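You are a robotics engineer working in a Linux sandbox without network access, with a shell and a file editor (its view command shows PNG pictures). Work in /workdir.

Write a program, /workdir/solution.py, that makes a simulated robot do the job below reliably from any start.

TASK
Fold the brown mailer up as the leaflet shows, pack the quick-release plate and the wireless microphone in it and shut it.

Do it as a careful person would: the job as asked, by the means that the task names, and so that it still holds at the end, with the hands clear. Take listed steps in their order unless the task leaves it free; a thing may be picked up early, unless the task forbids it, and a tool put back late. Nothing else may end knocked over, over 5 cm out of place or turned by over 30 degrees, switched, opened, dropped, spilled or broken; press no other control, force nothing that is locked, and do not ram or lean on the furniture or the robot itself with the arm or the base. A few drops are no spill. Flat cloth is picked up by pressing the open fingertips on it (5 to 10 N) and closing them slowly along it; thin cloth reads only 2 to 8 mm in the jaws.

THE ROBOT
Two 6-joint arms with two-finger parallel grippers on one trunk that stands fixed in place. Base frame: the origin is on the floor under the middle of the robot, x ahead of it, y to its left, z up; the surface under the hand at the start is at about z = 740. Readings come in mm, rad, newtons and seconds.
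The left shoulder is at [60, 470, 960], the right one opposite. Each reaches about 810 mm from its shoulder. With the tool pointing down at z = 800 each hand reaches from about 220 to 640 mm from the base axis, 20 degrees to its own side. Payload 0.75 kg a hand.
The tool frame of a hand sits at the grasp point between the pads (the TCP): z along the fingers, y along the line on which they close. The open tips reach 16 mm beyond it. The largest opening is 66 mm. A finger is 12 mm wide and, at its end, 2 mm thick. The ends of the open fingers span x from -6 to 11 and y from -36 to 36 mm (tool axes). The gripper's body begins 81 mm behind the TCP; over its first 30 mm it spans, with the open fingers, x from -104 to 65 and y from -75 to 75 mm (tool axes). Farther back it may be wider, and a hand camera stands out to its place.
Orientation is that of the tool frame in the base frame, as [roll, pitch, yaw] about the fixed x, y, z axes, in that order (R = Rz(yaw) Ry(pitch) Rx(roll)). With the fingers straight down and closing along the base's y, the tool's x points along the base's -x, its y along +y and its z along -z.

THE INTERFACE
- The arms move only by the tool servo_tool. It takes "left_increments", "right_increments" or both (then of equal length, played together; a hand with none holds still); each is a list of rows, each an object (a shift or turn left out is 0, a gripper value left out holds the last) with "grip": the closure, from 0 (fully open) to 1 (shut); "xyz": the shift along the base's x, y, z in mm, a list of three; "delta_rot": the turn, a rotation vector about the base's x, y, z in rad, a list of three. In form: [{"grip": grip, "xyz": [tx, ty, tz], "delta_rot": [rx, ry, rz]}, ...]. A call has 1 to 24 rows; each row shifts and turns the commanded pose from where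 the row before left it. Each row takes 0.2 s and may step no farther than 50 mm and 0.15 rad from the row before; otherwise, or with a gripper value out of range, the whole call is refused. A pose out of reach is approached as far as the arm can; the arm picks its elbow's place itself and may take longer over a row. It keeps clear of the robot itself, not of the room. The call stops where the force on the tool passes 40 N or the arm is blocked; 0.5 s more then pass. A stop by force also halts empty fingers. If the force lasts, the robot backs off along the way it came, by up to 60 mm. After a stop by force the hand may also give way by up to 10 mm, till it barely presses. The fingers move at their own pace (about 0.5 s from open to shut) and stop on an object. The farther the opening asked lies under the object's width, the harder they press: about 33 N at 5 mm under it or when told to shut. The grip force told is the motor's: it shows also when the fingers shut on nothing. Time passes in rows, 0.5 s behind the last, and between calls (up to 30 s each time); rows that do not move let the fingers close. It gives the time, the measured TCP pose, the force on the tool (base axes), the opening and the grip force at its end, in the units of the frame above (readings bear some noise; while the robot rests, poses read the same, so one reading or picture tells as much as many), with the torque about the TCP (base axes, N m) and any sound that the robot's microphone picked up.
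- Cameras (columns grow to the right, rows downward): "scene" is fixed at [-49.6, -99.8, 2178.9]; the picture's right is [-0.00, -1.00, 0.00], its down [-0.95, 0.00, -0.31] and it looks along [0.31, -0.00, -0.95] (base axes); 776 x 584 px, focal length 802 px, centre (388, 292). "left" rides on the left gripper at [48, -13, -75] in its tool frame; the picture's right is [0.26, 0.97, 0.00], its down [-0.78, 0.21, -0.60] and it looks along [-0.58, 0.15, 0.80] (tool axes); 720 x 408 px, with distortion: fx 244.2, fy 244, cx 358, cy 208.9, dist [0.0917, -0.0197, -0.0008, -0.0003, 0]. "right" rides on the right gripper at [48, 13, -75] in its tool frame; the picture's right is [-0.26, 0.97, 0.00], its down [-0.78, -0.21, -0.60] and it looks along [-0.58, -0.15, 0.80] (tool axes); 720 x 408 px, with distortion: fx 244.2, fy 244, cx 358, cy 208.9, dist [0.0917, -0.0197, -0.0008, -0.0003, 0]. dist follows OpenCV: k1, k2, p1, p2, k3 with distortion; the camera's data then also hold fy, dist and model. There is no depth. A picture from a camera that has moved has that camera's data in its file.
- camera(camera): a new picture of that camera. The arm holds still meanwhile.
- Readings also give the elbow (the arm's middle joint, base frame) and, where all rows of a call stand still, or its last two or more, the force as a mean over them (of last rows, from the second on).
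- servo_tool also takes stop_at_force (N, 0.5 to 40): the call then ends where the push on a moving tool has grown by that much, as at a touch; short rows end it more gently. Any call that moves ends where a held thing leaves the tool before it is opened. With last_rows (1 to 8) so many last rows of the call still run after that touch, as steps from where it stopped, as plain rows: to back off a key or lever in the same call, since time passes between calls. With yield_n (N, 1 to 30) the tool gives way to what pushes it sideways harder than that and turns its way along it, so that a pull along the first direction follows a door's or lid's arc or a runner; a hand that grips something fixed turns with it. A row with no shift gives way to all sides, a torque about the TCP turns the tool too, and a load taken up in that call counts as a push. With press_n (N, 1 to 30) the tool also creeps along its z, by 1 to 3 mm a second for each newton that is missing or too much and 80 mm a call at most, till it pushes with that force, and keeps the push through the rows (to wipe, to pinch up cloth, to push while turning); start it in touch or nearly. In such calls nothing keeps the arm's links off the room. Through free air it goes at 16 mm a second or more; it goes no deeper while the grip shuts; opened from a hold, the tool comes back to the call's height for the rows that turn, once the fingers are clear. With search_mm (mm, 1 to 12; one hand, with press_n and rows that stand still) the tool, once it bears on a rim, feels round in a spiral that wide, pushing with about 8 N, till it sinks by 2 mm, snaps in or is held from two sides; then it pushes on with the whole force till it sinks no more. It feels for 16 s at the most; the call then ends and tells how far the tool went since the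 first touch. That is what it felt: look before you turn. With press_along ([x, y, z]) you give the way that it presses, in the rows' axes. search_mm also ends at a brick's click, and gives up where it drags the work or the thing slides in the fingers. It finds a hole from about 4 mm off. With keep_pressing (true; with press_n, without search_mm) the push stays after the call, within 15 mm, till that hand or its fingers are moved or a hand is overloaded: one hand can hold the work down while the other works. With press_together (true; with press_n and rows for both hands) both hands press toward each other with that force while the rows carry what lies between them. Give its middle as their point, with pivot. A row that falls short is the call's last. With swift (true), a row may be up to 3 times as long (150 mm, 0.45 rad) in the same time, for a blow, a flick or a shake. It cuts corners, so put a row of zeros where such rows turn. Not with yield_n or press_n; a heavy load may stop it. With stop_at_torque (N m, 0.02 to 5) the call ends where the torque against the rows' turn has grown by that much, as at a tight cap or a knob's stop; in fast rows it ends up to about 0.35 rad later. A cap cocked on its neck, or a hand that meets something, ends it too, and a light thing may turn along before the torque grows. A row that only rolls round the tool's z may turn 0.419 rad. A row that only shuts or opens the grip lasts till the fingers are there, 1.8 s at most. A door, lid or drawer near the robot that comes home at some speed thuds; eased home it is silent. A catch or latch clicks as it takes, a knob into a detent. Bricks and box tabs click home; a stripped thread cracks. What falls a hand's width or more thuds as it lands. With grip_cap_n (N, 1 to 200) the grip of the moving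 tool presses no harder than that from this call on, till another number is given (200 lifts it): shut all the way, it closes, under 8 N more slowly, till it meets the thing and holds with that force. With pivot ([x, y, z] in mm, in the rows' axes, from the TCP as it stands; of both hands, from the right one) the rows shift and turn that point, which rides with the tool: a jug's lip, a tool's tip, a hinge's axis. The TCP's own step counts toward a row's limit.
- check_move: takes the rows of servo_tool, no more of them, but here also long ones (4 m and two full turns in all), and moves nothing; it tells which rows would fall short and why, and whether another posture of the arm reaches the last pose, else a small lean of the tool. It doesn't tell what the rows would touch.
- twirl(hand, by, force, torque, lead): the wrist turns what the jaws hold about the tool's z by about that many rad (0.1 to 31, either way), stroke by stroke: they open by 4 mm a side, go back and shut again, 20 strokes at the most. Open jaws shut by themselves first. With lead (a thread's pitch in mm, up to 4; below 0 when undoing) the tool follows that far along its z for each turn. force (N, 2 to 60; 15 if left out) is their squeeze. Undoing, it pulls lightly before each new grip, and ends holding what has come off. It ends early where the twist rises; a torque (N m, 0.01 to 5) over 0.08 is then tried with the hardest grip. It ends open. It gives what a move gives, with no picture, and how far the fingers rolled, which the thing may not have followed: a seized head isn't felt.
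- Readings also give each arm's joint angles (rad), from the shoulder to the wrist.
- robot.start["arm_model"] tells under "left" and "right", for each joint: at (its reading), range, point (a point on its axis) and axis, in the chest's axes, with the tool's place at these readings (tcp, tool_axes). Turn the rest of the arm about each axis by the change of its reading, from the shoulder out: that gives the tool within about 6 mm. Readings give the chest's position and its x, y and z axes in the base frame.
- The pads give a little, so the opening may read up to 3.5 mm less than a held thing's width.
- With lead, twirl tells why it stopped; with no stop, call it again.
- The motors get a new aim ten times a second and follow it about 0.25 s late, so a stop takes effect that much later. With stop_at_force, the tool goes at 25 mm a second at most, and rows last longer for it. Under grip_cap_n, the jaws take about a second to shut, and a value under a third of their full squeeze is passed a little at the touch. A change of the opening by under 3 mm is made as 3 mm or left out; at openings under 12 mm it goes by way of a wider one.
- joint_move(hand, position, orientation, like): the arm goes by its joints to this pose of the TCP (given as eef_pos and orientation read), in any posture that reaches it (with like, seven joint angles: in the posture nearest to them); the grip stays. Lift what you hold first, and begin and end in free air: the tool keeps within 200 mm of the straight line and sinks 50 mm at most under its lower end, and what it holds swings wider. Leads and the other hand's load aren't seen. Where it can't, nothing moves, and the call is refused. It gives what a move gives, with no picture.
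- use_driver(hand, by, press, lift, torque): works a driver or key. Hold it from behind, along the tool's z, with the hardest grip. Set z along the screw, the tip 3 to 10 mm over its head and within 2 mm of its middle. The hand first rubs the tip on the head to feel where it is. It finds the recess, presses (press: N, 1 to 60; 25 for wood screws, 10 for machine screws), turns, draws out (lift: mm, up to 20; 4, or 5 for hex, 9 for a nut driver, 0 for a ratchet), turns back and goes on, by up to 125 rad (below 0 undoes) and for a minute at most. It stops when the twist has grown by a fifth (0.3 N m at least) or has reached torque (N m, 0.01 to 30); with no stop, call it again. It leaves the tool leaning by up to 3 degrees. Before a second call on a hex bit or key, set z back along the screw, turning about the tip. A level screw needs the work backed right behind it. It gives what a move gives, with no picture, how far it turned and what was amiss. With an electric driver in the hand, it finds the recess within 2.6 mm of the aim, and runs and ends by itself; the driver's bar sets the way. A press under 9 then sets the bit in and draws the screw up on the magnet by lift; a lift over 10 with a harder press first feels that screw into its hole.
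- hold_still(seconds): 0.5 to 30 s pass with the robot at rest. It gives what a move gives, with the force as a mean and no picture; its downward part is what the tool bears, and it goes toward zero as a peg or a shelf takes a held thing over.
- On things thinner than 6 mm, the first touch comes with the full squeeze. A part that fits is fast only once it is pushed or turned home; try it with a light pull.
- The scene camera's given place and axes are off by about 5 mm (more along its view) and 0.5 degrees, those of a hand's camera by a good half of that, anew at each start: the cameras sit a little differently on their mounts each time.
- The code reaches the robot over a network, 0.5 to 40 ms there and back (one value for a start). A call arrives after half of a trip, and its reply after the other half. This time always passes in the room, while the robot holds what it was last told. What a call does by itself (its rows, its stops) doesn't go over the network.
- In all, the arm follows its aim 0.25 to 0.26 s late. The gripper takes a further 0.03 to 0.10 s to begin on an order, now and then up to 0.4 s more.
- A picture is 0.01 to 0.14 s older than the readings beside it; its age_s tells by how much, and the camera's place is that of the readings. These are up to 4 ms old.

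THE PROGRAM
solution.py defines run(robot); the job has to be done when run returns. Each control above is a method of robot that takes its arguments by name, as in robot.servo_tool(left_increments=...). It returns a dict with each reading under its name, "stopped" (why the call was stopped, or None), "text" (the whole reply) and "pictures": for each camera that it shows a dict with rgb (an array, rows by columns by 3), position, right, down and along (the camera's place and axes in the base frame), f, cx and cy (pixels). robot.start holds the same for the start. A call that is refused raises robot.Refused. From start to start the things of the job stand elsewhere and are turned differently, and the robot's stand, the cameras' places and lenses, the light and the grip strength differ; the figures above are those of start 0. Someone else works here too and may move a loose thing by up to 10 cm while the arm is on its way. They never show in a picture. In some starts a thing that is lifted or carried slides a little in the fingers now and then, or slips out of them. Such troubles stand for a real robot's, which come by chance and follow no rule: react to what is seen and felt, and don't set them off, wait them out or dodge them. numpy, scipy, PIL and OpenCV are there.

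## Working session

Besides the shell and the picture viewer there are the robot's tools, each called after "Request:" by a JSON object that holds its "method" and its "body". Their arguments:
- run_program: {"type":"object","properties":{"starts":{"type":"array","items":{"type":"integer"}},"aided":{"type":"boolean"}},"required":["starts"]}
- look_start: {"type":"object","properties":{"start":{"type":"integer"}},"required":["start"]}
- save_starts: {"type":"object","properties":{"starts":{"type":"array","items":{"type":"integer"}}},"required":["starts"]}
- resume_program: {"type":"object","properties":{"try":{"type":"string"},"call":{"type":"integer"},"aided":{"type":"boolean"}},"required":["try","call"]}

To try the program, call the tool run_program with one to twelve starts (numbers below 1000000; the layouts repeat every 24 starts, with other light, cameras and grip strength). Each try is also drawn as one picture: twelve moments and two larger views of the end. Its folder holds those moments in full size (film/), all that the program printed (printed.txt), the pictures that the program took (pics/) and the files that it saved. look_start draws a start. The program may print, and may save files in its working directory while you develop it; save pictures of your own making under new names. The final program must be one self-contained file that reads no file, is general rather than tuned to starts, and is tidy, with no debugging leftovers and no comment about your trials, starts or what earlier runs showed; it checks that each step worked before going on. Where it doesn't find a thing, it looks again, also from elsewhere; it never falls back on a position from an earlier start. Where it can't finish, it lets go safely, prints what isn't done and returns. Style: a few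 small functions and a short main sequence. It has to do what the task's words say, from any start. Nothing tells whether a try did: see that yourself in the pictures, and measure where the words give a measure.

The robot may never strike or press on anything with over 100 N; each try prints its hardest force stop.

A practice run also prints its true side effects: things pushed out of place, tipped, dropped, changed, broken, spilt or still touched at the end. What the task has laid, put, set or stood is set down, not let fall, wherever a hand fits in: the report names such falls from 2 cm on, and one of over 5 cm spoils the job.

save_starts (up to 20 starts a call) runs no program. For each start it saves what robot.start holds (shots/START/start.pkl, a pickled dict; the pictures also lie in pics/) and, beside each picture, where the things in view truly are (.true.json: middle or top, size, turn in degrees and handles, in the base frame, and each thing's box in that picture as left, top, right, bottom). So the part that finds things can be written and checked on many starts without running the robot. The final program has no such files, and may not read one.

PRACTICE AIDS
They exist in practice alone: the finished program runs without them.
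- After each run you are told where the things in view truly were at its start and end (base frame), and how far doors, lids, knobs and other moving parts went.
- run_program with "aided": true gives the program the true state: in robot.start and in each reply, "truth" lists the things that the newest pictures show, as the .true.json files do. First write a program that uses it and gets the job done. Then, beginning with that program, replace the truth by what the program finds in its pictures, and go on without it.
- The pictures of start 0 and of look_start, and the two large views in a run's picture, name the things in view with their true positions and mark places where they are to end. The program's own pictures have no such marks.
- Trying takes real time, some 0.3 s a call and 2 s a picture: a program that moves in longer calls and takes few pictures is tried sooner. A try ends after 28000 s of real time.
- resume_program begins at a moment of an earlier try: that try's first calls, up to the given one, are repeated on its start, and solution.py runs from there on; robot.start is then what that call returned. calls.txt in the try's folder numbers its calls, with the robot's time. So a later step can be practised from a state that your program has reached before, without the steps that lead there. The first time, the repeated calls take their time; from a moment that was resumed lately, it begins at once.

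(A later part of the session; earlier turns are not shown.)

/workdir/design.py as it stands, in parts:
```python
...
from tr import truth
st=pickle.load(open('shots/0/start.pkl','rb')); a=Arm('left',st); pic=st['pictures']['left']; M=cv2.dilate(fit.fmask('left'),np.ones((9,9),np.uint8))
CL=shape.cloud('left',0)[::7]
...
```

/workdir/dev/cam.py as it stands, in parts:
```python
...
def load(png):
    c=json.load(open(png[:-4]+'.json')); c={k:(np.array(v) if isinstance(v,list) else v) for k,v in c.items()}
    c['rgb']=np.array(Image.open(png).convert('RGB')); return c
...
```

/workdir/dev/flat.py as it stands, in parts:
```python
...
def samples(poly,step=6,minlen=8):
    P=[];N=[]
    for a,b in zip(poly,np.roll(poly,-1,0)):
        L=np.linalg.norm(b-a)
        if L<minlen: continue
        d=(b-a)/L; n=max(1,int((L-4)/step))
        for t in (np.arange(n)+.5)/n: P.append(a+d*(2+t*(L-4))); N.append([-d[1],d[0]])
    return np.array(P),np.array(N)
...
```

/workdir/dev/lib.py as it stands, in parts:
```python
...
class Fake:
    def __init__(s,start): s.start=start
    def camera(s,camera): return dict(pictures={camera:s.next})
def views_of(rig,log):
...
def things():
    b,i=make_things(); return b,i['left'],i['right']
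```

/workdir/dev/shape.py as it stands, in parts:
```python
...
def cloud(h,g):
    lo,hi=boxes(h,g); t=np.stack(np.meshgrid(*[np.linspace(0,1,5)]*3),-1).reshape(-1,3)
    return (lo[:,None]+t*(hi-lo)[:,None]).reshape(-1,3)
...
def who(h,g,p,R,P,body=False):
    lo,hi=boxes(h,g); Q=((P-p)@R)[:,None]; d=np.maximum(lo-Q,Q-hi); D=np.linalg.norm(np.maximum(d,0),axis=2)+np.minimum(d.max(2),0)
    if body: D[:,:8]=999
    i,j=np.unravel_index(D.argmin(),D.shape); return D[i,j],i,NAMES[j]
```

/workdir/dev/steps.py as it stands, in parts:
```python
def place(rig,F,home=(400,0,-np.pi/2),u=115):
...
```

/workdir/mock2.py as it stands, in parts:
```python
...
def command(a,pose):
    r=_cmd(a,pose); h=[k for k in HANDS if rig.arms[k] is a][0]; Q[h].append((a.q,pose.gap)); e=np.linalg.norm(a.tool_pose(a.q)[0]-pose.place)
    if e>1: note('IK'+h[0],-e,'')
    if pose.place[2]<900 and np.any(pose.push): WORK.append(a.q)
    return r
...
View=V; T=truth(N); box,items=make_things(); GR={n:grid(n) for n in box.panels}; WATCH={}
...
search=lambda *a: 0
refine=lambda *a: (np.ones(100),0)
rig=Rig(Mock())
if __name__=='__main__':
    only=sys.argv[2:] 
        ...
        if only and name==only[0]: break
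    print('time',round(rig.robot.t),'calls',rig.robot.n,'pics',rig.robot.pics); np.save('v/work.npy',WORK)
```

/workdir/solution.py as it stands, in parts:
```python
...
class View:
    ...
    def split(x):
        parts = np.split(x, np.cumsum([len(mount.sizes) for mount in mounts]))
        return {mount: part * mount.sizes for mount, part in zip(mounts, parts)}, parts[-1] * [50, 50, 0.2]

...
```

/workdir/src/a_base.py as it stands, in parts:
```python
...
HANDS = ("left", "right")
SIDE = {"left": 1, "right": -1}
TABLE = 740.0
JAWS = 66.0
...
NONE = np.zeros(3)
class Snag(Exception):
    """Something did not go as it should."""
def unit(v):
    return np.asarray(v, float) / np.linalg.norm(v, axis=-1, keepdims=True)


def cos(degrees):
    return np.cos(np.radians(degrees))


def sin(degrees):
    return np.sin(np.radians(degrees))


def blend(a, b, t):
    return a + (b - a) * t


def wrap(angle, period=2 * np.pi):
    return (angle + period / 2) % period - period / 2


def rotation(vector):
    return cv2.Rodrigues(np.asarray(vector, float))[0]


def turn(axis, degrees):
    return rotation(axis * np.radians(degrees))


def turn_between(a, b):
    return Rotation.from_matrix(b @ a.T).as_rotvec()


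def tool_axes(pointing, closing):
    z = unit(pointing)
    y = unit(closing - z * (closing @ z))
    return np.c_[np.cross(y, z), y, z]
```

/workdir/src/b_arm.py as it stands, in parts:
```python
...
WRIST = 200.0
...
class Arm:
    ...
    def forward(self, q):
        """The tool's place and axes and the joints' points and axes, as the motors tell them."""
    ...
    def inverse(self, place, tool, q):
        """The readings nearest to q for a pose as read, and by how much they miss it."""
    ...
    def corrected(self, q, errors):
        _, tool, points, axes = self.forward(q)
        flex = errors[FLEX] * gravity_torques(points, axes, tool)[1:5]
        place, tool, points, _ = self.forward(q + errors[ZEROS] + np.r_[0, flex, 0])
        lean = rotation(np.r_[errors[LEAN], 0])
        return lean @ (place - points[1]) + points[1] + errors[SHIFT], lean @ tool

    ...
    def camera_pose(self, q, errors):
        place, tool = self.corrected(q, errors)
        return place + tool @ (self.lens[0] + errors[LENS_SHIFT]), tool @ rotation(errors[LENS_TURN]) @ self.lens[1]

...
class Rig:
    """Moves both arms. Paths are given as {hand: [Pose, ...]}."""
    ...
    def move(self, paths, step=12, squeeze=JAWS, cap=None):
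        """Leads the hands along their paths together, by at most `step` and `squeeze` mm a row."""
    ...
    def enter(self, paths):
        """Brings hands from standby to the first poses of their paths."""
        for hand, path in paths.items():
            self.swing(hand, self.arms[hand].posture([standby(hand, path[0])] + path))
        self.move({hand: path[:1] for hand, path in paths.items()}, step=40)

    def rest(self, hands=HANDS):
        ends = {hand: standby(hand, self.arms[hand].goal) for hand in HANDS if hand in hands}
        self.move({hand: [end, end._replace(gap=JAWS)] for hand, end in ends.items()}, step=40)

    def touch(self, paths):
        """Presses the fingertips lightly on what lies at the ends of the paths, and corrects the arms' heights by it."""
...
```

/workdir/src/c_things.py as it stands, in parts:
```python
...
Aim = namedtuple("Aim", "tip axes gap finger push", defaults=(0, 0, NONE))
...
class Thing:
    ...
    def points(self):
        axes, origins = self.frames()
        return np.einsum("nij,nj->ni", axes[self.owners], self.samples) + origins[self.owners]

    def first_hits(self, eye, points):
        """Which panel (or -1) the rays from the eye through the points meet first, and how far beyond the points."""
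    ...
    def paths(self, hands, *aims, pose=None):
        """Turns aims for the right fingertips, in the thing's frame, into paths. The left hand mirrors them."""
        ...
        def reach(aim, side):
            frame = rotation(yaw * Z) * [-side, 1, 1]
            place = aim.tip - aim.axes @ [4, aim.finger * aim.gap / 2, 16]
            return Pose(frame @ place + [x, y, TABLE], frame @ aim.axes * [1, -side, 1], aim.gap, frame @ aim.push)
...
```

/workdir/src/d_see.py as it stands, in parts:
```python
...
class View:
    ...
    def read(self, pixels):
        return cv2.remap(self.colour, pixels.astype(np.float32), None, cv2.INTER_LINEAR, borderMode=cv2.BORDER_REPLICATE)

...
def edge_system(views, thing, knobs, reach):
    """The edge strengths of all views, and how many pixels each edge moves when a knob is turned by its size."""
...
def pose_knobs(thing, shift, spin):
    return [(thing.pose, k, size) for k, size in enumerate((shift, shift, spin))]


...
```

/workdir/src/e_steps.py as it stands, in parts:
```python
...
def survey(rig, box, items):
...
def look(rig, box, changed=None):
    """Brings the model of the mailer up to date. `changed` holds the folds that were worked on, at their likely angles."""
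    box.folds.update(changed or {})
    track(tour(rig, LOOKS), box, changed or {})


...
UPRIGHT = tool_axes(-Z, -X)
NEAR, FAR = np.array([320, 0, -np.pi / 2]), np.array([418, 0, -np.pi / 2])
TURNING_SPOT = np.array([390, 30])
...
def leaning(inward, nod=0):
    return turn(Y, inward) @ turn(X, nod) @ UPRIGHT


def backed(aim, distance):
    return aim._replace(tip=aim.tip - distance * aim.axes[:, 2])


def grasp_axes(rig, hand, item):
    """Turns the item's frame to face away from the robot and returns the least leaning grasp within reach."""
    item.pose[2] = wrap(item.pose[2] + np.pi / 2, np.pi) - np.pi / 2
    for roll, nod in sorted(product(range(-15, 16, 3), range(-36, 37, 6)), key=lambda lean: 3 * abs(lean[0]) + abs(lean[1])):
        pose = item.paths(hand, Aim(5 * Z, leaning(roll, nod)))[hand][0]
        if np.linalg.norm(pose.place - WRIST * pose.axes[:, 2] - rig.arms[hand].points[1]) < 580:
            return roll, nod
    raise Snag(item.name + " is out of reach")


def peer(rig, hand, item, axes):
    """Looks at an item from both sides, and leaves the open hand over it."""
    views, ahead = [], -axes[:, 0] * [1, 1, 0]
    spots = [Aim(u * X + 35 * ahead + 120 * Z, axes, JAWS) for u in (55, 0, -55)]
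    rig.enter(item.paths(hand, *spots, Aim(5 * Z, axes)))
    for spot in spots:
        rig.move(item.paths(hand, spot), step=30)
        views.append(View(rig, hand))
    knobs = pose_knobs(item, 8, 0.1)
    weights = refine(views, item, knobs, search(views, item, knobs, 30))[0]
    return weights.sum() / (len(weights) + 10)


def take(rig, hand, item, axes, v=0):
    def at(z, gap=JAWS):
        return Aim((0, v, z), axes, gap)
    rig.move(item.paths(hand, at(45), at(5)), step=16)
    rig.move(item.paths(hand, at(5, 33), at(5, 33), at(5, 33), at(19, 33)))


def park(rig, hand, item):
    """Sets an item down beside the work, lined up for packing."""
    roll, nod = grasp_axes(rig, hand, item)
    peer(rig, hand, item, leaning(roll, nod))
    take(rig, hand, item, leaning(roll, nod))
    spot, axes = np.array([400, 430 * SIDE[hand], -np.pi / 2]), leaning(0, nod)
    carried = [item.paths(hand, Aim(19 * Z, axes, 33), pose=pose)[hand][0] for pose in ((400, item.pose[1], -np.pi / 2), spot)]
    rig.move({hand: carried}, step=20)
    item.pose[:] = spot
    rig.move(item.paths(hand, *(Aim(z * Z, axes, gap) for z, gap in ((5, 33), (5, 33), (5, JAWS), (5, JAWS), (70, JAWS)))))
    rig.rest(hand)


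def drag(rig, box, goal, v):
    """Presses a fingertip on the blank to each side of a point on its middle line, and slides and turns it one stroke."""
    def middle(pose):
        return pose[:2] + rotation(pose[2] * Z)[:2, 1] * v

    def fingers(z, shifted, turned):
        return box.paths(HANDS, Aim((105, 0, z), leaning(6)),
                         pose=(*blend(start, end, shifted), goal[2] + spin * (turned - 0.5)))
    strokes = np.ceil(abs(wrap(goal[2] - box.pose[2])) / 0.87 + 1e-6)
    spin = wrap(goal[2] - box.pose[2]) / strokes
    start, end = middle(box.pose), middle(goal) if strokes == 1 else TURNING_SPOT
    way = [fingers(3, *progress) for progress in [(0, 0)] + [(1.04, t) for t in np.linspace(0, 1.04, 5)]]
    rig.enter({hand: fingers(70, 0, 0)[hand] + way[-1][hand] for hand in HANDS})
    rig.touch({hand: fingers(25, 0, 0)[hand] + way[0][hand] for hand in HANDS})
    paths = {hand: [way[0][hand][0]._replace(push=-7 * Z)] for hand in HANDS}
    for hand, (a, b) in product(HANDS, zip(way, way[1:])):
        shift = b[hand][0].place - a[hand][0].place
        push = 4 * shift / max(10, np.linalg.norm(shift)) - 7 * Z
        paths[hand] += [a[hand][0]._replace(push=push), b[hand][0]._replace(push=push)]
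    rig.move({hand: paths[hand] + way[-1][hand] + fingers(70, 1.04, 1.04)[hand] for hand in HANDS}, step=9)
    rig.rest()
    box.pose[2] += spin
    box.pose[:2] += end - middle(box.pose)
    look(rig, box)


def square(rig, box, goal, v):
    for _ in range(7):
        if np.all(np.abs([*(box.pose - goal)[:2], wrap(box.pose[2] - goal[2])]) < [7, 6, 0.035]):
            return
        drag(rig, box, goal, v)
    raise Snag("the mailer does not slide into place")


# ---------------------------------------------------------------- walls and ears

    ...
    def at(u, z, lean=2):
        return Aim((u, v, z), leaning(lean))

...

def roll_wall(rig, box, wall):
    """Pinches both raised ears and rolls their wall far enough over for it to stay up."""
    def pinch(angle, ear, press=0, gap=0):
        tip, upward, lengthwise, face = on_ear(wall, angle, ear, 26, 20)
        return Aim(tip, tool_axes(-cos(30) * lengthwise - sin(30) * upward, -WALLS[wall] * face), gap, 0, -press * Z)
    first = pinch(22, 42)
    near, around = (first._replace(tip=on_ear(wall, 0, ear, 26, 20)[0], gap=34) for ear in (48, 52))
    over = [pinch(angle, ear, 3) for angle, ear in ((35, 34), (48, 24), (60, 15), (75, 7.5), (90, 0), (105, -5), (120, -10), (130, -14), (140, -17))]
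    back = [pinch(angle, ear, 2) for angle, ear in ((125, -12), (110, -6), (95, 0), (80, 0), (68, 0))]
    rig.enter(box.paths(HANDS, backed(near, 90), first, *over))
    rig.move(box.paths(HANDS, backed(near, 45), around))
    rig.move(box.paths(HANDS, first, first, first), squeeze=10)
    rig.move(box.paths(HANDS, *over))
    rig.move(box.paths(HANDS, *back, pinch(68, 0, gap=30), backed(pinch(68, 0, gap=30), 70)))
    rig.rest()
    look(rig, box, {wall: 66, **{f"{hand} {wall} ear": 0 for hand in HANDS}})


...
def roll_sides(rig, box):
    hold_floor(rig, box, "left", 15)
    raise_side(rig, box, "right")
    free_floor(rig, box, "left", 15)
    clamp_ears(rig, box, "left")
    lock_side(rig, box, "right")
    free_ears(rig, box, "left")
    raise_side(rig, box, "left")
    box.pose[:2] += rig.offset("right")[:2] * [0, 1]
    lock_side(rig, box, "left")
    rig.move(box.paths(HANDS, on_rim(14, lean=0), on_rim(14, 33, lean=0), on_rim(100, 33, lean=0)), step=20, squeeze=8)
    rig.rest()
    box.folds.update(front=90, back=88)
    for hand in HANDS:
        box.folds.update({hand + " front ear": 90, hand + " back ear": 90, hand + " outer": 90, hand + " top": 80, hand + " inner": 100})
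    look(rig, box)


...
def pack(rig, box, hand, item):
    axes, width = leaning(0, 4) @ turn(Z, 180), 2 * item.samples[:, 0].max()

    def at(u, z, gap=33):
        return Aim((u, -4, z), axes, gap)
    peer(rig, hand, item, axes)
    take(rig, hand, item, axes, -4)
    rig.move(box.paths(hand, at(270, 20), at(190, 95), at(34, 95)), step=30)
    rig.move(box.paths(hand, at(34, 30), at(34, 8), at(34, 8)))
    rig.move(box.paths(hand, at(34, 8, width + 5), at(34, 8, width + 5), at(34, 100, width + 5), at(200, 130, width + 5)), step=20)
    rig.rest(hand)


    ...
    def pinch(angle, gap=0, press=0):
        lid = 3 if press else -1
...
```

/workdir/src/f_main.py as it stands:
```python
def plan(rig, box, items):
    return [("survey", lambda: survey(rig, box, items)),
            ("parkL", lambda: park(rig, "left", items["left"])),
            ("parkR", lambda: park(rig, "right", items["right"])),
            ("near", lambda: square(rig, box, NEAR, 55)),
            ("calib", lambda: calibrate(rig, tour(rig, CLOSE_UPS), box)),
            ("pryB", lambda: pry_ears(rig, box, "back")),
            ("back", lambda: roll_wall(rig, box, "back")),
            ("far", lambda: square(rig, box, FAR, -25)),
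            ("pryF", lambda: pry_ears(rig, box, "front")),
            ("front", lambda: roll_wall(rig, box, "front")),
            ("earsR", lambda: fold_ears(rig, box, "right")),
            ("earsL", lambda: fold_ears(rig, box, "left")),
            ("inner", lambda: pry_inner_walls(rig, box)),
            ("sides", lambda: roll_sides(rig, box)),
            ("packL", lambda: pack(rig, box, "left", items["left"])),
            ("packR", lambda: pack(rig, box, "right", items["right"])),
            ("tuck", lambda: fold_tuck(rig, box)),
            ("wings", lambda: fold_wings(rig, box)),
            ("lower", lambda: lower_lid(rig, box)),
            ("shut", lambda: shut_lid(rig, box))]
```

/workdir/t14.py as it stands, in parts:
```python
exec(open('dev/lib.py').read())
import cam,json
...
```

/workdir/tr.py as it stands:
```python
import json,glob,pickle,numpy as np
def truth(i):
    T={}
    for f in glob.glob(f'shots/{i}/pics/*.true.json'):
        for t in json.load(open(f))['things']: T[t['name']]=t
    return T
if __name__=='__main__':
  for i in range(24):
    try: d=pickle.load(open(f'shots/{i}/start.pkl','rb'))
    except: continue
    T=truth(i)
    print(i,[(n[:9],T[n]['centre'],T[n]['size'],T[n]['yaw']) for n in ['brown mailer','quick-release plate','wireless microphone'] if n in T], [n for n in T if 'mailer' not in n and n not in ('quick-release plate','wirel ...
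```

```bash
cd /workdir && python3 - <<'E'
p='src/e_steps.py'; s=open(p).read()
s=s.replace('NEAR, FAR = np.array([320, 0, -np.pi / 2]), np.array([418, 0, -np.pi / 2])','NEAR, FAR, HOME = (np.array([x, 0, -np.pi / 2]) for x in (320, 418, 392))')
s=s.replace('def roll_wall(rig, box, wall):\n    """Pinches both raised ears and rolls their wall far enough over for it to stay up."""',
 'def roll_wall(rig, box, wall, goal):\n    """Pinches both raised ears, rolls their wall far enough over for it to stay up and draws the mailer on by them."""')
s=s.replace('''    rig.move(box.paths(HANDS, *back, pinch(68, 0, gap=30), backed(pinch(68, 0, gap=30), 70)))
''','''    rig.move(box.paths(HANDS, *back))
    box.pose[:] = goal
    rig.move(box.paths(HANDS, pinch(68, 0, 1), pinch(68, 0, gap=30), backed(pinch(68, 0, gap=30), 70)))
''')
# grasps
a=s.index('def grasp_axes'); b=s.index('def peer')
s=s[:a]+'''def over(roll=0, nod=0):
    """A grasp across an item's width, with the hand's camera toward its v."""
    return leaning(roll, nod) @ turn(Z, 180)


def grasp_lean(rig, hand, item):
    """Turns the item's frame the way that suits the wrist and returns the least lean that brings it within reach."""
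    easiest = SIDE[hand] * 1.83 - np.pi / 2
    item.pose[2] = easiest + wrap(item.pose[2] - easiest, np.pi)
    for roll, nod in sorted(product(range(-15, 16, 3), range(-36, 37, 6)), key=lambda lean: 3 * abs(lean[0]) + abs(lean[1])):
        pose = item.paths(hand, Aim(5 * Z, over(roll, nod)))[hand][0]
        if np.linalg.norm(pose.place - WRIST * pose.axes[:, 2] - rig.arms[hand].points[1]) < 580:
            return roll, nod
    raise Snag(item.name + " is out of reach")


'''+s[b:]
a=s.index('def park'); b=s.index('def drag')
s=s[:a]+'''def parking_spot(hand):
    return np.array([400, 430 * SIDE[hand], SIDE[hand] - np.pi / 2])


def park(rig, hand, item):
    """Sets an item down beside the work."""
    roll, nod = grasp_lean(rig, hand, item)
    peer(rig, hand, item, over(roll, nod))
    take(rig, hand, item, over(roll, nod))
    for k in (0, 2, 1):
        item.pose[k] = parking_spot(hand)[k]
        rig.move(item.paths(hand, Aim(19 * Z, over(0, nod), 33)), step=20)
    rig.move(item.paths(hand, *(Aim(z * Z, over(0, nod), gap) for z, gap in ((5, 33), (5, 33), (5, JAWS), (5, JAWS), (70, JAWS)))))
    rig.rest(hand)


'''+s[b:]
s=s.replace('''    axes, width = leaning(0, 4) @ turn(Z, 180), 2 * item.samples[:, 0].max()
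''','''    axes, width = over(0, 4), 2 * item.samples[:, 0].max()
''')
s=s.replace('''    peer(rig, hand, item, axes)
    take(rig, hand, item, axes, -4)
    rig.move(box.paths(hand, at(270, 20), at(190, 95), at(34, 95)), step=30)
''','''    grasp_lean(rig, hand, item)
    peer(rig, hand, item, axes)
    take(rig, hand, item, axes, -4)
    rig.move(item.paths(hand, at(0, 19), pose=parking_spot(hand)), step=30)
    rig.move(box.paths(hand, at(240, 19), at(190, 95), at(34, 95)), step=30)
''')
open(p,'w').write(s)
p='src/f_main.py'; s=open(p).read()
s=s.replace('"back")),\n            ("far", lambda: square(rig, box, FAR, -25)),','"back", FAR)),').replace('roll_wall(rig, box, "front")','roll_wall(rig, box, "front", HOME)')
open(p,'w').write(s)
E
python3 mock2.py 13; for i in $(seq 0 23); do echo "L$i $(python3 mock2.py $i near 2>&1 | tr '\n' '|' | cut -c1-200)"; done
```

```text
back lowl=0 lowr=0 leafr(rail)=-34
front platl=5 lowl=-3 platr=5 lowr=-3
earsR lowr=13 leafr(rail)=11 r:right wing(rail)=-2
earsL lowl=13 l:left wing(rail)=-2
sides lowl=13 l:front(cam)=1 lowr=13 r:front(cam)=1
wings l:front(cam)=9 r:front(cam)=9
shut liml(J2)=12 platr=11
time 585 calls 309 pics 103
L0 near liml(J2)=8|time 87 calls 52 pics 24|
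L1 time 83 calls 51 pics 24|
L2 time 90 calls 51 pics 24|
L3 parkR leafr(dummy)=1|time 92 calls 52 pics 24|
L4 parkL liml(J2)=0 elbl=8 IKl=-45|time 85 calls 51 pics 24|
L5 parkL liml(J2)=0 elbl=1 IKl=-345|Traceback (most recent call last):|  File "/workdir/mock2.py", line 68, in <module>|    f(); w=' '.join(f"{k}({t})={v-5*(':' in k):.0f}".replace('()','') for k,(v,t) i
L6 parkR leafr(a0)=-11|near limr(J2)=0 elbr=1 IKr=-254|time 89 calls 52 pics 24|
L7 time 80 calls 51 pics 24|
L8 near liml(J2)=11|time 138 calls 78 pics 34|
L9 parkR limr(J2)=0 elbr=1 leafr(a0)=-34 IKr=-357|Traceback (most recent call last):|  File "/workdir/mock2.py", line 68, in <module>|    f(); w=' '.join(f"{k}({t})={v-5*(':' in k):.0f}".replace('()','')
L10 time 138 calls 78 pics 34|
L11 parkR leafr(dummy)=-62|time 92 calls 52 pics 24|
L12 time 84 calls 51 pics 24|
L13 time 86 calls 51 pics 24|
L14 time 143 calls 78 pics 34|
L15 parkR leafr(a1)=-7|time 136 calls 78 pics 34|
L16 parkR leafr(dummy)=-44|time 93 calls 52 pics 24|
L17 parkL liml(J2)=0 elbl=1 IKl=-361|Traceback (most recent call last):|  File "/workdir/mock2.py", line 68, in <module>|    f(); w=' '.join(f"{k}({t})={v-5*(':' in k):.0f}".replace('()','') for k,(v,t) i
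L18 parkL liml(J2)=8 elbl=10 IKl=-44|parkR limr(J2)=0 elbr=1 leafr(dummy)=-32 IKr=-328|Traceback (most recent call last):|  File "/workdir/mock2.py", line 68, in <module>|    f(); w=' '.join(f"{k}({t})={v
L19 time 140 calls 78 pics 34|
L20 parkR leafr(a0)=6|time 142 calls 78 pics 34|
L21 parkL liml(J2)=0 elbl=2 IKl=-21|time 91 calls 52 pics 24|
L22 time 113 calls 65 pics 29|
L23 parkL liml(J2)=0 elbl=1 IKl=-332|parkR leafr(a0)=-14|Traceback (most recent call last):|  File "/workdir/mock2.py", line 68, in <module>|    f(); w=' '.join(f"{k}({t})={v-5*(':' in k):.0f}".replace('(
```

```bash
cd /workdir && python3 - <<'E'
p='src/e_steps.py'; s=open(p).read()
a=s.index('def peer'); b=s.index('def take')
s=s[:a]+'''def peer(rig, hand, item, axes):
    """Looks at an item from both sides and from close by, and leaves the open hand over it."""
    above, close, grasp = item.paths(hand, *(Aim(z * Z, axes, JAWS) for z in (105, 60, 5)))[hand]
    aside = 45 * unit(np.cross(Z, grasp.place - rig.arms[hand].points[1]))
    spots = [above._replace(place=above.place + aside), above._replace(place=above.place - aside), close]
    rig.enter({hand: spots + [grasp]})
    views = []
    for spot in spots:
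        rig.move({hand: [spot]}, step=30)
        views.append(View(rig, hand))
    knobs = pose_knobs(item, 8, 0.1)
    weights = refine(views, item, knobs, search(views, item, knobs, 30))[0]
    return weights.sum() / (len(weights) + 10)


'''+s[b:]
s=s.replace('''    box.pose[:] = goal
    rig.move(box.paths(HANDS, pinch(68, 0, 1)''','''    box.pose[0] = min(box.pose[0], HOME[0])
    rig.move(box.paths(HANDS, pinch(68, 0, 1)''').replace('def roll_wall(rig, box, wall, goal):','def roll_wall(rig, box, wall):').replace('draws the mailer on by them','draws the mailer home by them')
open(p,'w').write(s)
p='src/f_main.py'; s=open(p).read()
s=s.replace('"back", FAR)),','"back")),\n            ("far", lambda: square(rig, box, FAR, -25)),').replace('roll_wall(rig, box, "front", HOME)','roll_wall(rig, box, "front")')
open(p,'w').write(s)
E
python3 mock2.py 13; for i in $(seq 0 23); do echo "L$i $(python3 mock2.py $i near 2>&1 | tr '\n' '|' | cut -c1-200)"; done
```

```text
back lowl=0 lowr=0
far l:back(a3)=-10 l:lid(a3)=-3 l:left wing(dummy)=-20 r:back(b3)=-10 r:lid(b3)=-3 r:right wing(dummy)=-20
front platl=4 lowl=-6 platr=4 lowr=-6
earsR platr=14 lowr=10 leafr(rail)=10 r:right wing(rail)=-1
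earsL platl=14 lowl=10 l:left wing(rail)=-1
sides lowl=10 l:front(cam)=-2 lowr=10 r:front(cam)=-2
wings l:front(cam)=6 r:front(cam)=6
shut lowl=12 liml(J2)=12 platr=9
time 606 calls 322 pics 108
L0 near liml(J2)=8|time 86 calls 52 pics 24|
L1 time 82 calls 51 pics 24|
L2 time 88 calls 51 pics 24|
L3 parkR leafr(dummy)=1|time 90 calls 52 pics 24|
L4 parkL liml(J2)=13|time 85 calls 51 pics 24|
L5 parkL liml(J2)=15|time 91 calls 52 pics 24|
L6 parkR leafr(a0)=-11|near limr(J2)=0 elbr=1 IKr=-254|time 88 calls 52 pics 24|
L7 time 79 calls 51 pics 24|
L8 near liml(J2)=11|time 137 calls 78 pics 34|
L9 parkR leafr(a0)=-70|time 88 calls 52 pics 24|
L10 time 137 calls 78 pics 34|
L11 parkR leafr(dummy)=-62|time 90 calls 52 pics 24|
L12 time 83 calls 51 pics 24|
L13 time 85 calls 51 pics 24|
L14 time 141 calls 78 pics 34|
L15 parkR leafr(a1)=-7|time 135 calls 78 pics 34|
L16 parkR leafr(dummy)=-44|time 91 calls 52 pics 24|
L17 parkL liml(J2)=11|time 90 calls 52 pics 24|
L18 parkL liml(J2)=15|parkR leafr(dummy)=-72|time 97 calls 52 pics 24|
L19 time 138 calls 78 pics 34|
L20 parkR leafr(a0)=6|time 140 calls 78 pics 34|
L21 time 89 calls 52 pics 24|
L22 time 111 calls 65 pics 29|
L23 parkR leafr(a0)=-14|time 88 calls 52 pics 24|
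```

```bash
cd /workdir && python3 - <<'E'
from tr import truth
import numpy as np
for i in range(24):
    T=truth(i); b=T['brown mailer']; a=np.radians(b['yaw']); m=np.array(b['centre'][:2])+55*np.array([-np.sin(a),np.cos(a)])
    d=[np.hypot(m[0]-60,470-s*m[1]-105-22) for s in (1,-1)]
    print(i,b['centre'][:2],b['yaw'],m.round(),np.round(max(d)),[ (T[n]['centre'][:2],T[n]['yaw']) for n in ('quick-release plate','wireless microphone') if n in T])
E
```

```text
0 [332.0, -108.0] -110.0 [ 384. -127.] 571.0 [([480.0, 315.0], 138.0), ([400.0, -347.0], 119.0)]
1 [294.0, -19.0] -104.0 [347. -32.] 473.0 [([388.0, 267.0], -168.0), ([448.0, -438.0], 165.0)]
2 [321.0, -17.0] -107.0 [374. -33.] 490.0 [([441.0, 317.0], -82.0), ([457.0, -281.0], 89.0)]
3 [323.0, -104.0] -87.0 [ 378. -101.] 546.0 [([510.0, 250.0], -156.0), ([474.0, -288.0], -93.0)]
4 [281.0, -4.0] -73.0 [334.  12.] 448.0 [([632.0, 256.0], 3.0), ([381.0, -326.0], -113.0)]
5 [357.0, 32.0] -96.0 [412.  26.] 510.0 [([603.0, 224.0], 65.0), ([421.0, -226.0], 139.0)]
6 [397.0, 168.0] -79.0 [451. 178.] 652.0 [([612.0, 410.0], 121.0), ([491.0, -298.0], 47.0)]
7 [300.0, -24.0] -102.0 [354. -35.] 479.0 [([489.0, 365.0], -31.0), ([382.0, -278.0], 32.0)]
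8 [442.0, -37.0] 134.0 [402. -75.] 541.0 [([502.0, 281.0], 161.0), ([451.0, -497.0], -141.0)]
9 [364.0, -14.0] -54.0 [408.  18.] 502.0 [([484.0, 354.0], -145.0), ([557.0, -250.0], -14.0)]
10 [388.0, 63.0] 155.0 [365.  13.] 469.0 [([549.0, 282.0], -150.0), ([430.0, -253.0], -131.0)]
11 [341.0, -64.0] -73.0 [394. -48.] 514.0 [([533.0, 253.0], -167.0), ([552.0, -287.0], -95.0)]
12 [286.0, 16.0] -82.0 [340.  24.] 462.0 [([406.0, 306.0], 59.0), ([340.0, -258.0], 23.0)]
13 [287.0, -17.0] -85.0 [342. -12.] 453.0 [([507.0, 217.0], 1.0), ([451.0, -298.0], 132.0)]
14 [396.0, -49.0] 56.0 [350. -18.] 463.0 [([394.0, 257.0], 61.0), ([299.0, -385.0], -87.0)]
15 [337.0, 22.0] 162.0 [320. -30.] 455.0 [([407.0, 220.0], -65.0), ([481.0, -379.0], -29.0)]
16 [349.0, 15.0] -63.0 [398.  40.] 511.0 [([568.0, 307.0], -68.0), ([546.0, -235.0], -74.0)]
17 [365.0, -16.0] -59.0 [412.  12.] 500.0 [([634.0, 241.0], -171.0), ([284.0, -228.0], -3.0)]
18 [362.0, -87.0] -71.0 [414. -69.] 543.0 [([555.0, 177.0], -87.0), ([568.0, -228.0], 86.0)]
19 [411.0, -49.0] 138.0 [374. -90.] 535.0 [([476.0, 329.0], 112.0), ([407.0, -409.0], 137.0)]
20 [373.0, -49.0] 161.0 [ 355. -101.] 533.0 [([310.0, 246.0], -78.0), ([484.0, -358.0], 75.0)]
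21 [321.0, -18.0] -61.0 [369.   9.] 468.0 [([570.0, 232.0], 66.0), ([286.0, -317.0], -12.0)]
22 [367.0, -24.0] -161.0 [385. -76.] 530.0 [([423.0, 269.0], -108.0), ([400.0, -438.0], -165.0)]
23 [345.0, -53.0] -77.0 [399. -41.] 512.0 [([568.0, 167.0], 88.0), ([495.0, -396.0], 46.0)]
```

```bash
cd /workdir && python3 - <<'E'
p='src/e_steps.py'; s=open(p).read()
a=s.index('def drag'); b=s.index('# ---------------------------------------------------------------- walls')
s=s[:a]+'''def placed(pose, point):
    return pose[:2] + rotation(pose[2] * Z)[:2, :2] @ point


def drag(rig, box, goal):
    """Presses a fingertip of each hand on the flat card, and slides and turns the mailer in one stroke."""
    spin = wrap(goal[2] - box.pose[2])

    def fingers(z, shifted, turned):
        middle = blend(placed(box.pose, spot), placed(goal, spot), shifted)
        return box.paths(HANDS, Aim((130, 0, z), leaning(6)), pose=(*middle, spin * (turned - 0.5) - np.pi / 2))

    def awkwardness(spot):
        stance = np.array([*placed(box.pose, spot), -spin / 2 - np.pi / 2])
        tips = np.array([(*placed(stance, point), TABLE) for point in product((-142, -118, 118, 142), (-12, 12))])
        return np.linalg.norm(stance[:2] - (350, 0)) + 500 * np.any(np.abs(box.first_hits(1e4 * Z, tips)[1]) > 8)
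    spot = min(product(range(-80, 81, 10), range(-30, -20 if box.folds["back"] > 20 else 90, 10)), key=awkwardness)
    way = [fingers(3, *progress) for progress in [(0, 0)] + [(1.04, t) for t in np.linspace(0, 1.04, 5)]]
    rig.enter({hand: fingers(70, 0, 0)[hand] + way[-1][hand] for hand in HANDS})
    rig.touch({hand: fingers(25, 0, 0)[hand] + way[0][hand] for hand in HANDS})
    paths = {hand: [way[0][hand][0]._replace(push=-7 * Z)] for hand in HANDS}
    for hand, (a, b) in product(HANDS, zip(way, way[1:])):
        shift = b[hand][0].place - a[hand][0].place
        push = 4 * shift / max(10, np.linalg.norm(shift)) - 7 * Z
        paths[hand] += [a[hand][0]._replace(push=push), b[hand][0]._replace(push=push)]
    rig.move({hand: paths[hand] + way[-1][hand] + fingers(70, 1.04, 1.04)[hand] for hand in HANDS}, step=9)
    rig.rest()
    box.pose[:] = goal
    look(rig, box)


def square(rig, box, goal):
    """Drags the mailer into place. A large turn is made in parts, on a spot with room for it."""
    for _ in range(7):
        spin = wrap(goal[2] - box.pose[2])
        if np.all(np.abs([*(box.pose - goal)[:2], spin]) < [7, 6, 0.035]):
            return
        yaw = box.pose[2] + spin / np.ceil(abs(spin) / 0.87)
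        drag(rig, box, goal if abs(spin) < 0.87 else np.r_[placed(np.r_[TURNING_SPOT, yaw], (0, -55)), yaw])
    raise Snag("the mailer does not slide into place")


'''+s[b:]
s=s.replace("yaw = box.pose[2] + spin / np.ceil(abs(spin) / 0.87)","yaw = box.pose[2] + spin / (1 + abs(spin) // 0.87)")
open(p,'w').write(s)
p='src/f_main.py'; s=open(p).read()
s=s.replace('FAR, -25)','FAR)').replace('NEAR, 55)','NEAR)')
open(p,'w').write(s)
E
for i in 0 3 6 8 10 14 15 19 20 22; do echo "L$i $(python3 mock2.py $i near 2>&1 | grep -v park | tr '\n' '|' | cut -c1-200)"; done;  python3 mock2.py 13
```

```text
L0 time 86 calls 52 pics 24|
L3 time 90 calls 52 pics 24|
L6 time 87 calls 52 pics 24|
L8 time 138 calls 78 pics 34|
L10 time 138 calls 78 pics 34|
L14 time 143 calls 78 pics 34|
L15 time 138 calls 78 pics 34|
L19 time 137 calls 78 pics 34|
L20 time 141 calls 78 pics 34|
L22 time 111 calls 65 pics 29|
back lowl=0 lowr=0
far l:lid(rail)=3 l:left wing(dummy)=-20 r:lid(rail)=3 r:right wing(dummy)=-20
front platl=4 lowl=-6 platr=4 lowr=-6
earsR platr=14 lowr=10 leafr(rail)=10 r:right wing(rail)=-1
earsL platl=14 lowl=10 l:left wing(rail)=-1
sides lowl=10 l:front(cam)=-2 lowr=10 r:front(cam)=-2
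wings l:front(cam)=6 r:front(cam)=6
shut lowl=12 liml(J2)=12 platr=9
time 606 calls 322 pics 108
```

```bash
cd /workdir && cat > design2.py <<'E'
exec(open('dev/lib.py').read())
import shape
np.set_printoptions(precision=2)
st=pickle.load(open('shots/0/start.pkl','rb')); rig=Rig(Fake(st)); A=rig.arms; a=A['left']; CL=shape.cloud('left',0)[::5]
QS=np.array([0.4,0,2.2,0,1,.4]); box=things()[0]
def view(q,h='left'):
    for k in HANDS: A[k].q=QS
    m=A[h]; m.q=np.array(q); p,R=m.camera_pose(m.q,m.errors); rig.robot.next=dict(st['pictures'][h],position=p,right=R[:,0],down=R[:,1],along=R[:,2],rgb=np.zeros((408,720,3),np.uint8)+128); return View(rig,h)
def state(x,**k):
    box.pose[:]=x,0,-np.pi/2
    for n in box.folds: box.folds[n]=next((v for m,v in k.items() if n==m.replace('_',' ') or n.split(' ',1)[-1]==m.replace('_',' ')),0)
ROLLED=dict(front=90,back=88,front_ear=90,back_ear=90,outer=90,top=80,inner=100)
STATES=[(320,{},[]),(320,dict(back_ear=46),['back ear']),(418,dict(back=66,front_ear=46),['back','front ear']),(392,dict(back=62,front=68,back_ear=85,front_ear=85,inner=21),['back','front','back ear','front ear','inner']),
 (392,dict(ROLLED,tuck=53,wing=42),['lid','tuck','wing','inner','outer']),(355,dict(ROLLED,lid=34,tuck=53,wing=86),['lid','tuck','wing']),(355,dict(ROLLED,lid=91,tuck=89,wing=88),['lid'])]
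def cloud_of():
    out=[]
    for x,k,_ in STATES+[(x,dict(back=b),0) for x in (320,418) for b in (60,90)]+[(425,dict(ROLLED),0)]:
        state(x,**k); P=box.points()[::2]; out.append(P[P[:,2]>760])
    return np.concatenate(out)
OBST=cloud_of()
def safe(q,low=110,obst=45):
    p,R=a.forward(q)[:2]; C=CL@R.T+p
    ok=C[:,2].min()>740+low and C[:,1].min()>-130 and np.maximum(C[:,0]-200,C[:,2]-870).min()>0 and C[:,0].min()>120 and not ((C[:,0]>470+(C[:,2]-740)*.7)&(C[:,1]>40)&(C[:,2]<1040)).any()
    return ok and (not obst or shape.who('left',0,p,R,OBST)[0]>obst)
def way(q0,q1,low=70,obst=30): return all(safe(blend(q0,q1,t),low,obst) for t in np.linspace(.1,.9,7))
def infos(q):
    out=[]; V=[view(q,h) for h in HANDS]
    for x,k,names in STATES:
        state(x,**k); K=pose_knobs(box,10,.08)+[(box.folds,n,20) for n in box.folds if n.split(' ',1)[-1] in names or n in names]; H=0
        for v in V:
            N=[(v.nudge,i,s) for i,s in enumerate(np.repeat([.8,.003],3))]; m=edge_system([v],box,K+N,1)[1]*.5; I=m.T@m; n=len(K)
            H=H+I[:n,:n]-I[:n,n:]@np.linalg.inv(I[n:,n:]+np.eye(6))@I[n:,:n]
        out.append(H)
    return out
def sds(I): return [np.sqrt(np.diag(np.linalg.inv(np.eye(len(H[0]))+sum(H)))) for H in zip(*I)]
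rng=np.random.default_rng(0)
def cand(w,spread=.45,lean=1.15):
    z=unit(unit(np.array([390,0,800])-w)+spread*rng.normal(size=3)*.6); R=tool_axes(z,rng.normal(size=3))
    q,m=a.inverse(w+200*R[:,2],R,np.r_[QS[:3],0,1.0,0]); q=q.round(1)
    return q if m<.1 and q[2]>.6 and .3<q[4]<2.0 and abs(q[5])<2.2 and abs(q[3])<1.5 else None
if __name__=='__main__':
    C1=[];C2=[]
    while len(C1)<90:
        q=cand(np.array([340,340,1090.])+rng.uniform(-1,1,3)*[25,15,10]+[0,15,25])
        if q is not None and safe(q): C1.append(q)
    while len(C2)<200:
        q=cand(np.array([rng.uniform(200,520),rng.uniform(40,400),rng.uniform(1100,1330)]))
        if q is not None and safe(q): C2.append(q)
    I1=[infos(q) for q in C1]; I2=[infos(q) for q in C2]; R=[]
    for i,j in product(range(len(C1)),range(len(C2))):
        R.append((np.mean([np.mean(s**2) for s in sds([I1[i],I2[j]])])**.5+.002*np.abs(C1[i]-C2[j]).max(),i,j))
    n=0
    for c,i,j in sorted(R):
        if way(C1[i],C2[j]):
            print(round(c,3),*[(tuple(q.tolist()),*[v.round(2).tolist() for v in (a.forward(q)[0].round(),a.forward(q)[1][:,2],a.forward(q)[1][:,0])]) for q in (C1[i],C2[j])],sep='\n   '); n+=1
            if n==1:
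                for s in sds([I1[i],I2[j]]): print(s[:2]*10,s[2]*.08*57,s[3:]*20)
            if n>3: break
E
time python3 design2.py
```

```text
0.042
   ((0.4, -0.0, 2.1, 1.0, 1.0, -0.6), [342.0, 197.0, 976.0], [-0.06, -0.74, -0.66], [-0.91, 0.31, -0.27])
   ((0.5, 0.1, 1.9, 1.1, 1.0, -0.3), [364.0, 133.0, 1014.0], [-0.07, -0.82, -0.57], [-0.98, 0.16, -0.12])
[0.62 0.57] 0.09485436192995189 []
[0.59 0.57] 0.08965730227475892 [0.65 0.63]
[0.57 0.51] 0.08602052042912664 [0.18 0.48 0.48]
[0.58 0.49] 0.08349680464078685 [0.2  0.17 0.56 0.56 0.6  0.56 0.57 0.62]
[0.61 0.53] 0.10964464976961685 [0.25 0.75 1.6  0.29 0.94 1.74 0.29 0.95]
[0.58 0.51] 0.09869275875454656 [0.13 0.54 0.56 0.56]
[0.59 0.5 ] 0.11058642467682067 [0.24]
0.042
   ((0.4, -0.0, 2.1, 1.0, 1.0, -0.8), [342.0, 197.0, 976.0], [-0.06, -0.74, -0.66], [-0.81, 0.42, -0.4])
   ((0.5, 0.1, 1.9, 1.1, 1.0, -0.3), [364.0, 133.0, 1014.0], [-0.07, -0.82, -0.57], [-0.98, 0.16, -0.12])
0.042
   ((0.4, -0.0, 2.1, 1.0, 1.0, -0.6), [342.0, 197.0, 976.0], [-0.06, -0.74, -0.66], [-0.91, 0.31, -0.27])
   ((0.6, 0.5, 1.1, 0.3, 1.7, -1.3), [410.0, 159.0, 998.0], [-0.29, -0.15, -0.94], [0.3, 0.92, -0.24])
0.042
   ((0.4, -0.0, 2.1, 1.0, 1.0, -0.8), [342.0, 197.0, 976.0], [-0.06, -0.74, -0.66], [-0.81, 0.42, -0.4])
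   ((0.6, 0.5, 1.1, 0.3, 1.7, -1.3), [410.0, 159.0, 998.0], [-0.29, -0.15, -0.94], [0.3, 0.92, -0.24])
real	0m44.206s
user	0m42.230s
sys	0m1.415s
```

```bash
cd /workdir && sed -i 's|^LOOKS = .*|LOOKS = [(0.4, 0.0, 2.1, 1.0, 1.0, -0.6), (0.6, 0.5, 1.1, 0.3, 1.7, -1.3)]|' src/e_steps.py && sed -i 's|if pose.place\[2\]<900 and np.any(pose.push): WORK.append(a.q)|if pose.place[2]<960 and abs(pose.place[1])<230 and (np.any(pose.push) or pose.gap<1): WORK.append(a.q)|' mock2.py && python3 mock2.py 13 | tail -1 && cat > design3.py <<'E'
exec(open('design2.py').read().split("if __name__")[0])
LOOKS=[(0.4, 0.0, 2.1, 1.0, 1.0, -0.6), (0.6, 0.5, 1.1, 0.3, 1.7, -1.3)]
SURVEY=[(1.0, 0.1, 1.7, 0.0, 1.8, -0.4), (0.3, 0.0, 1.6, -0.3, 1.5, -1.6), (0.6, 0.3, 1.6, -0.5, 1.1, -0.8),(0.5, -0.3, 1.9, 0.4, 1.6, 0.1), (0.8, 0.0, 1.8, -0.3, 1.7, 0.6), (0.2, 0.5, 1.2, 0.4, 1.2, 1.6)]
print('way',way(np.array(LOOKS[1]),QS))
E_=np.eye(21)*a.sizes
def info(q,x=320):
    state(x); v=view(q); K=[(v.nudge,i,s) for i,s in enumerate(np.repeat([15,.05],3))]; m=edge_system([v],box,K,1)[1]
    if len(m)<40: return np.zeros((24,24)),len(m)
    S=np.repeat([15,.05],3); cov=np.linalg.inv(m.T@m*.5+np.eye(6))*np.outer(S,S)+np.diag(np.repeat([.5,.002],3)**2)
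    p0,R0=a.camera_pose(v.q,a.errors); B=[]
    for e in E_: p1,R1=a.camera_pose(v.q,e*.01); B.append(np.r_[p1-p0,turn_between(R0,R1)]*100)
    B+=[np.r_[-30*X,NONE],np.r_[-30*Y,NONE],-.1*np.r_[np.cross(Z,p0-[x,0,740]),Z]]; B=np.array(B).T
    return B.T@np.linalg.inv(cov)@B,len(m)
def tipjac(q):
    f=lambda e:(lambda p,R:p+R@[0,0,16])(*a.corrected(q,e)); p=f(np.zeros(21))
    return np.c_[np.array([(f(e*.01)-p)*100 for e in E_]).T,-30*X,-30*Y,-.1*np.cross(Z,p-[320,0,740])]
Wq=np.load('v/work.npy'); keep=[]
for q in Wq:
    if all(np.abs(q-k).max()>.35 for k in keep): keep.append(q)
print(len(keep)); print(np.array(keep).min(0),np.array(keep).max(0)); W=np.vstack([tipjac(q) for q in keep])
def cands(n):
    out=[]
    while len(out)<n:
        w=np.array([rng.uniform(200,560),rng.uniform(-20,450),rng.uniform(880,1150)]); z=unit(unit(np.array([390,0,790])-w)+.45*rng.normal(size=3)); R=tool_axes(z,rng.normal(size=3))
        q,m=a.inverse(w+200*R[:,2],R,np.r_[QS[:3],rng.choice([-1,1]),1.0,0]); q=q.round(1)
        if m<.1 and q[2]>.5 and .25<q[4]<2.0 and abs(q[5])<2.7 and abs(q[3])<2.2 and safe(q,60,0): out.append(q)
    return out
C=cands(500); I=[info(q) for q in C]; C=[q for q,i in zip(C,I) if i[1]>70]; I=[i for i in I if i[1]>70]; print(len(C))
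H0=np.eye(24)+sum(info(np.array(q))[0] for q in LOOKS); Hs=sum(info(np.array(q),350)[0] for q in SURVEY)*.6; H0[:21,:21]+=Hs[:21,:21]-Hs[:21,21:]@np.linalg.inv(Hs[21:,21:]+np.eye(3))@Hs[21:,:21]
def errs(S): return np.einsum('ij,jk,ik->i',W,np.linalg.inv(H0+sum(I[i][0] for i in S)),W).reshape(-1,3)
def cost(S): return np.sqrt(errs(S).sum(1).mean())
print('none',cost([]))
for N in (4,6,8):
    S=list(rng.choice(len(C),N))
    for it in range(3):
        for k in range(N): S[k]=min(range(len(C)),key=lambda j:cost(S[:k]+[j]+S[k+1:])+(j in S[:k]+S[k+1:]))
    print(N,cost(S),np.sqrt(errs(S).mean(0)),np.sqrt(errs(S).max(0)))
    if N==6: S6=S
from itertools import permutations
Q=[np.array(LOOKS[1])]+[C[i] for i in S6]+[QS]; D=np.array([[np.abs(p-q).max()+10*(not way(p,q,45,0)) for q in Q] for p in Q])
o=min(permutations(range(1,7)),key=lambda o:D[(0,)+o,o+(7,)].sum()); print(D[(0,)+o,o+(7,)])
for i in o: p,R=a.forward(Q[i])[:2]; print(tuple(Q[i].tolist()),p,R[:,2],R[:,0],info(Q[i])[1])
E
time python3 design3.py
```

```text
time 606 calls 322 pics 108
way True
41
[ 0.3   0.15  1.16 -2.12 -1.37 -1.72] [1.3  1.03 2.53 2.75 1.34 2.55]
273
none 3.880353557785198
4 1.07845031187708 [0.52 0.6  0.73] [0.83 0.95 1.01]
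6 0.8970318689339768 [0.47 0.51 0.57] [0.75 0.78 0.73]
8 0.7884332100021681 [0.4  0.45 0.51] [0.67 0.65 0.66]
[1.2 1.7 1.9 1.6 2.3 3.  0.9]
(0.2, 0.5, 2.3, 1.3, 1.3, -2.5) [283.68 235.52 844.69] [-0.33 -0.88 -0.34] [-0.15  0.4  -0.9 ] 418
(0.3, 0.5, 2.6, 2.0, 1.6, -0.8) [284.55 210.61 904.41] [ 0.13 -0.99  0.05] [-0.74 -0.06  0.67] 247
(0.8, 0.9, 0.8, 0.1, 1.9, -0.1) [381.64 111.66 883.12] [-0.38  0.25 -0.89] [-0.53  0.73  0.43] 86
(1.1, 0.6, 1.7, -1.5, 0.8, 0.2) [431.76  54.28 873.94] [ 0.86 -0.11 -0.5 ] [0.28 0.92 0.28] 97
(1.2, 0.7, 1.2, -0.7, 1.4, 2.5) [361.45  44.31 900.85] [ 0.56  0.31 -0.77] [-0.27 -0.81 -0.52] 71
(0.8, 0.8, 1.3, 0.3, 0.3, -0.5) [501.51  -9.75 830.05] [ 0.41 -0.55 -0.73] [-0.34  0.65 -0.68] 76
real	0m11.717s
user	0m10.862s
sys	0m1.016s
```

```bash
cd /workdir && sed -i 's/i\[1\]>70/i[1]>120/g; s/if N==6: S6=S/S6=S/; s/range(1,7)),key/range(1,9)),key/; s/o+(7,)/o+(9,)/g; s/cands(500)/cands(900)/' design3.py && python3 design3.py
```

```text
way True
41
[ 0.3   0.15  1.16 -2.12 -1.37 -1.72] [1.3  1.03 2.53 2.75 1.34 2.55]
195
none 3.880353557785198
4 1.1395805397937675 [0.57 0.64 0.75] [0.83 0.83 1.02]
6 0.915010282955118 [0.45 0.54 0.59] [0.67 0.76 0.78]
8 0.8104367088548953 [0.4  0.47 0.53] [0.62 0.68 0.7 ]
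[0.6 1.  0.9 0.9 1.1 2.5 0.8 3.  1. ]
(0.4, 0.8, 1.3, 0.8, 1.7, -1.9) [394.84 174.18 868.9 ] [-0.7  -0.48 -0.53] [ 0.17  0.61 -0.77] 137
(0.2, 0.5, 2.3, 1.3, 1.3, -2.5) [283.68 235.52 844.69] [-0.33 -0.88 -0.34] [-0.15  0.4  -0.9 ] 418
(0.6, 0.5, 1.9, 1.8, 0.4, -1.9) [459.48 104.93 850.  ] [ 0.35 -0.7  -0.62] [-0.49  0.42 -0.76] 126
(0.2, -0.1, 2.8, 2.0, 0.5, -1.9) [305.66 331.45 851.99] [ 0.46 -0.54 -0.71] [-0.83  0.03 -0.56] 173
(0.2, 0.5, 2.6, 1.9, 1.6, -0.9) [289.71 230.77 903.65] [ 0.13 -0.99  0.04] [-0.8  -0.08  0.59] 275
(1.1, 0.5, 1.3, 0.3, 1.3, 1.6) [235.34   0.07 935.51] [-0.23 -0.17 -0.96] [-0.81 -0.52  0.29] 130
(0.6, 0.9, 0.6, 0.7, 1.3, 2.4) [513.91   9.28 978.1 ] [-0.09 -0.69 -0.72] [ 0.33 -0.7   0.63] 136
(1.2, 0.3, 1.7, -1.0, 1.1, -0.6) [366.33  94.97 979.11] [ 0.78  0.07 -0.63] [0.38 0.74 0.55] 136
```

```bash
cd /workdir && ls runs/066_start24 runs/066_start24/pics | head -50; head -8 runs/066_start24/calls.txt | cut -c1-150; du -sh runs; df -h /workdir | tail -1; python3 -c "
import pickle;D=pickle.load(open('runs/066_start24/survey.pkl','rb'));print(list(D['truth'].values())[:4]); print({k:type(v) for k,v in D['log'][0]['picture'].items()})"; cat runs/066_start24/pics/*left.json | head -c 700
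```

```text
runs/066_start24:
calls.txt
film
film.png
pics
printed.txt
solution.py
survey.pkl

runs/066_start24/pics:
000_left.json
000_left.png
000_right.json
000_right.png
000_scene.json
000_scene.png
003_left.json
003_left.png
006_left.json
006_left.png
008_left.json
008_left.png
010_left.json
010_left.png
012_left.json
012_left.png
015_left.json
015_left.png
018_right.json
018_right.png
021_right.json
021_right.png
023_right.json
023_right.png
025_right.json
025_right.png
027_right.json
027_right.png
030_right.json
030_right.png
032_scene.json
032_scene.png
1 2.1 s servo_tool
2 3.7 s joint_move
3 3.7 s camera
4 5.4 s joint_move
5 5.4 s camera
6 6.7 s joint_move
7 6.7 s camera
8 8.5 s joint_move
908M	runs
/dev/vda        252G  2.4G   79G   3% /
[{'name': 'brown mailer', 'centre': [332.0, -108.0, 741.0], 'size': [196.0, 123.0, 3.0], 'yaw': -110.0, 'tilt': 0, 'foot_top_z': [740.0, 743.0]}, {'name': 'quick-release plate', 'centre': [480.0, 315.0, 748.0], 'size': [50.0, 90.0, 17.0], 'yaw': 138.0, 'tilt': 0, 'foot_top_z': [740.0, 756.0]}, {'name': 'brown mailer inside', 'top': [336.0, -109.0, 743.0], 'size': [152.0, 96.0], 'yaw': -110.0}, {'name': 'wireless microphone', 'centre': [400.0, -347.0, 749.0], 'size': [46.0, 50.0, 18.0], 'yaw': 119.0, 'tilt': 0, 'foot_top_z': [740.0, 758.0]}]
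{'position': <class 'numpy.ndarray'>, 'right': <class 'numpy.ndarray'>, 'down': <class 'numpy.ndarray'>, 'along': <class 'numpy.ndarray'>, 'f': <class 'float'>, 'cx': <class 'float'>, 'cy': <class 'float'>, 'fy': <class 'float'>, 'dist': <class 'numpy.ndarray'>, 'model': <class 'str'>, 'age_s': <class 'float'>, 'rgb': <class 'numpy.ndarray'>}
{"position": [295.2, 75.2, 1063.1], "right": [-0.2534, 0.9673, 0.0117], "down": [0.7813, 0.1975, 0.592], "along": [0.5703, 0.1592, -0.8058], "f": 244.2, "cx": 358.0, "cy": 208.9, "fy": 244.0, "dist": [0.0917, -0.0197, -0.0008, -0.0003, 0], "model": "radial", "age_s": 0.018}{"position": [218.7, 237.9, 1091.1], "right": [0.8974, 0.4365, -0.064], "down": [0.4407, -0.8803, 0.1757], "along": [0.0204, -0.1859, -0.9824], "f": 244.2, "cx": 358.0, "cy": 208.9, "fy": 244.0, "dist": [0.0917, -0.0197, -0.0008, -0.0003, 0], "model": "radial", "age_s": 0.041}{"position": [425.6, 442.4, 1130.7], "right": [0.9938, -0.0971, 0.0551], "down": [-0.1101, -0.9334, 0.3416], "along": [0.0182, -0.3456, -0.9382], "f"
```

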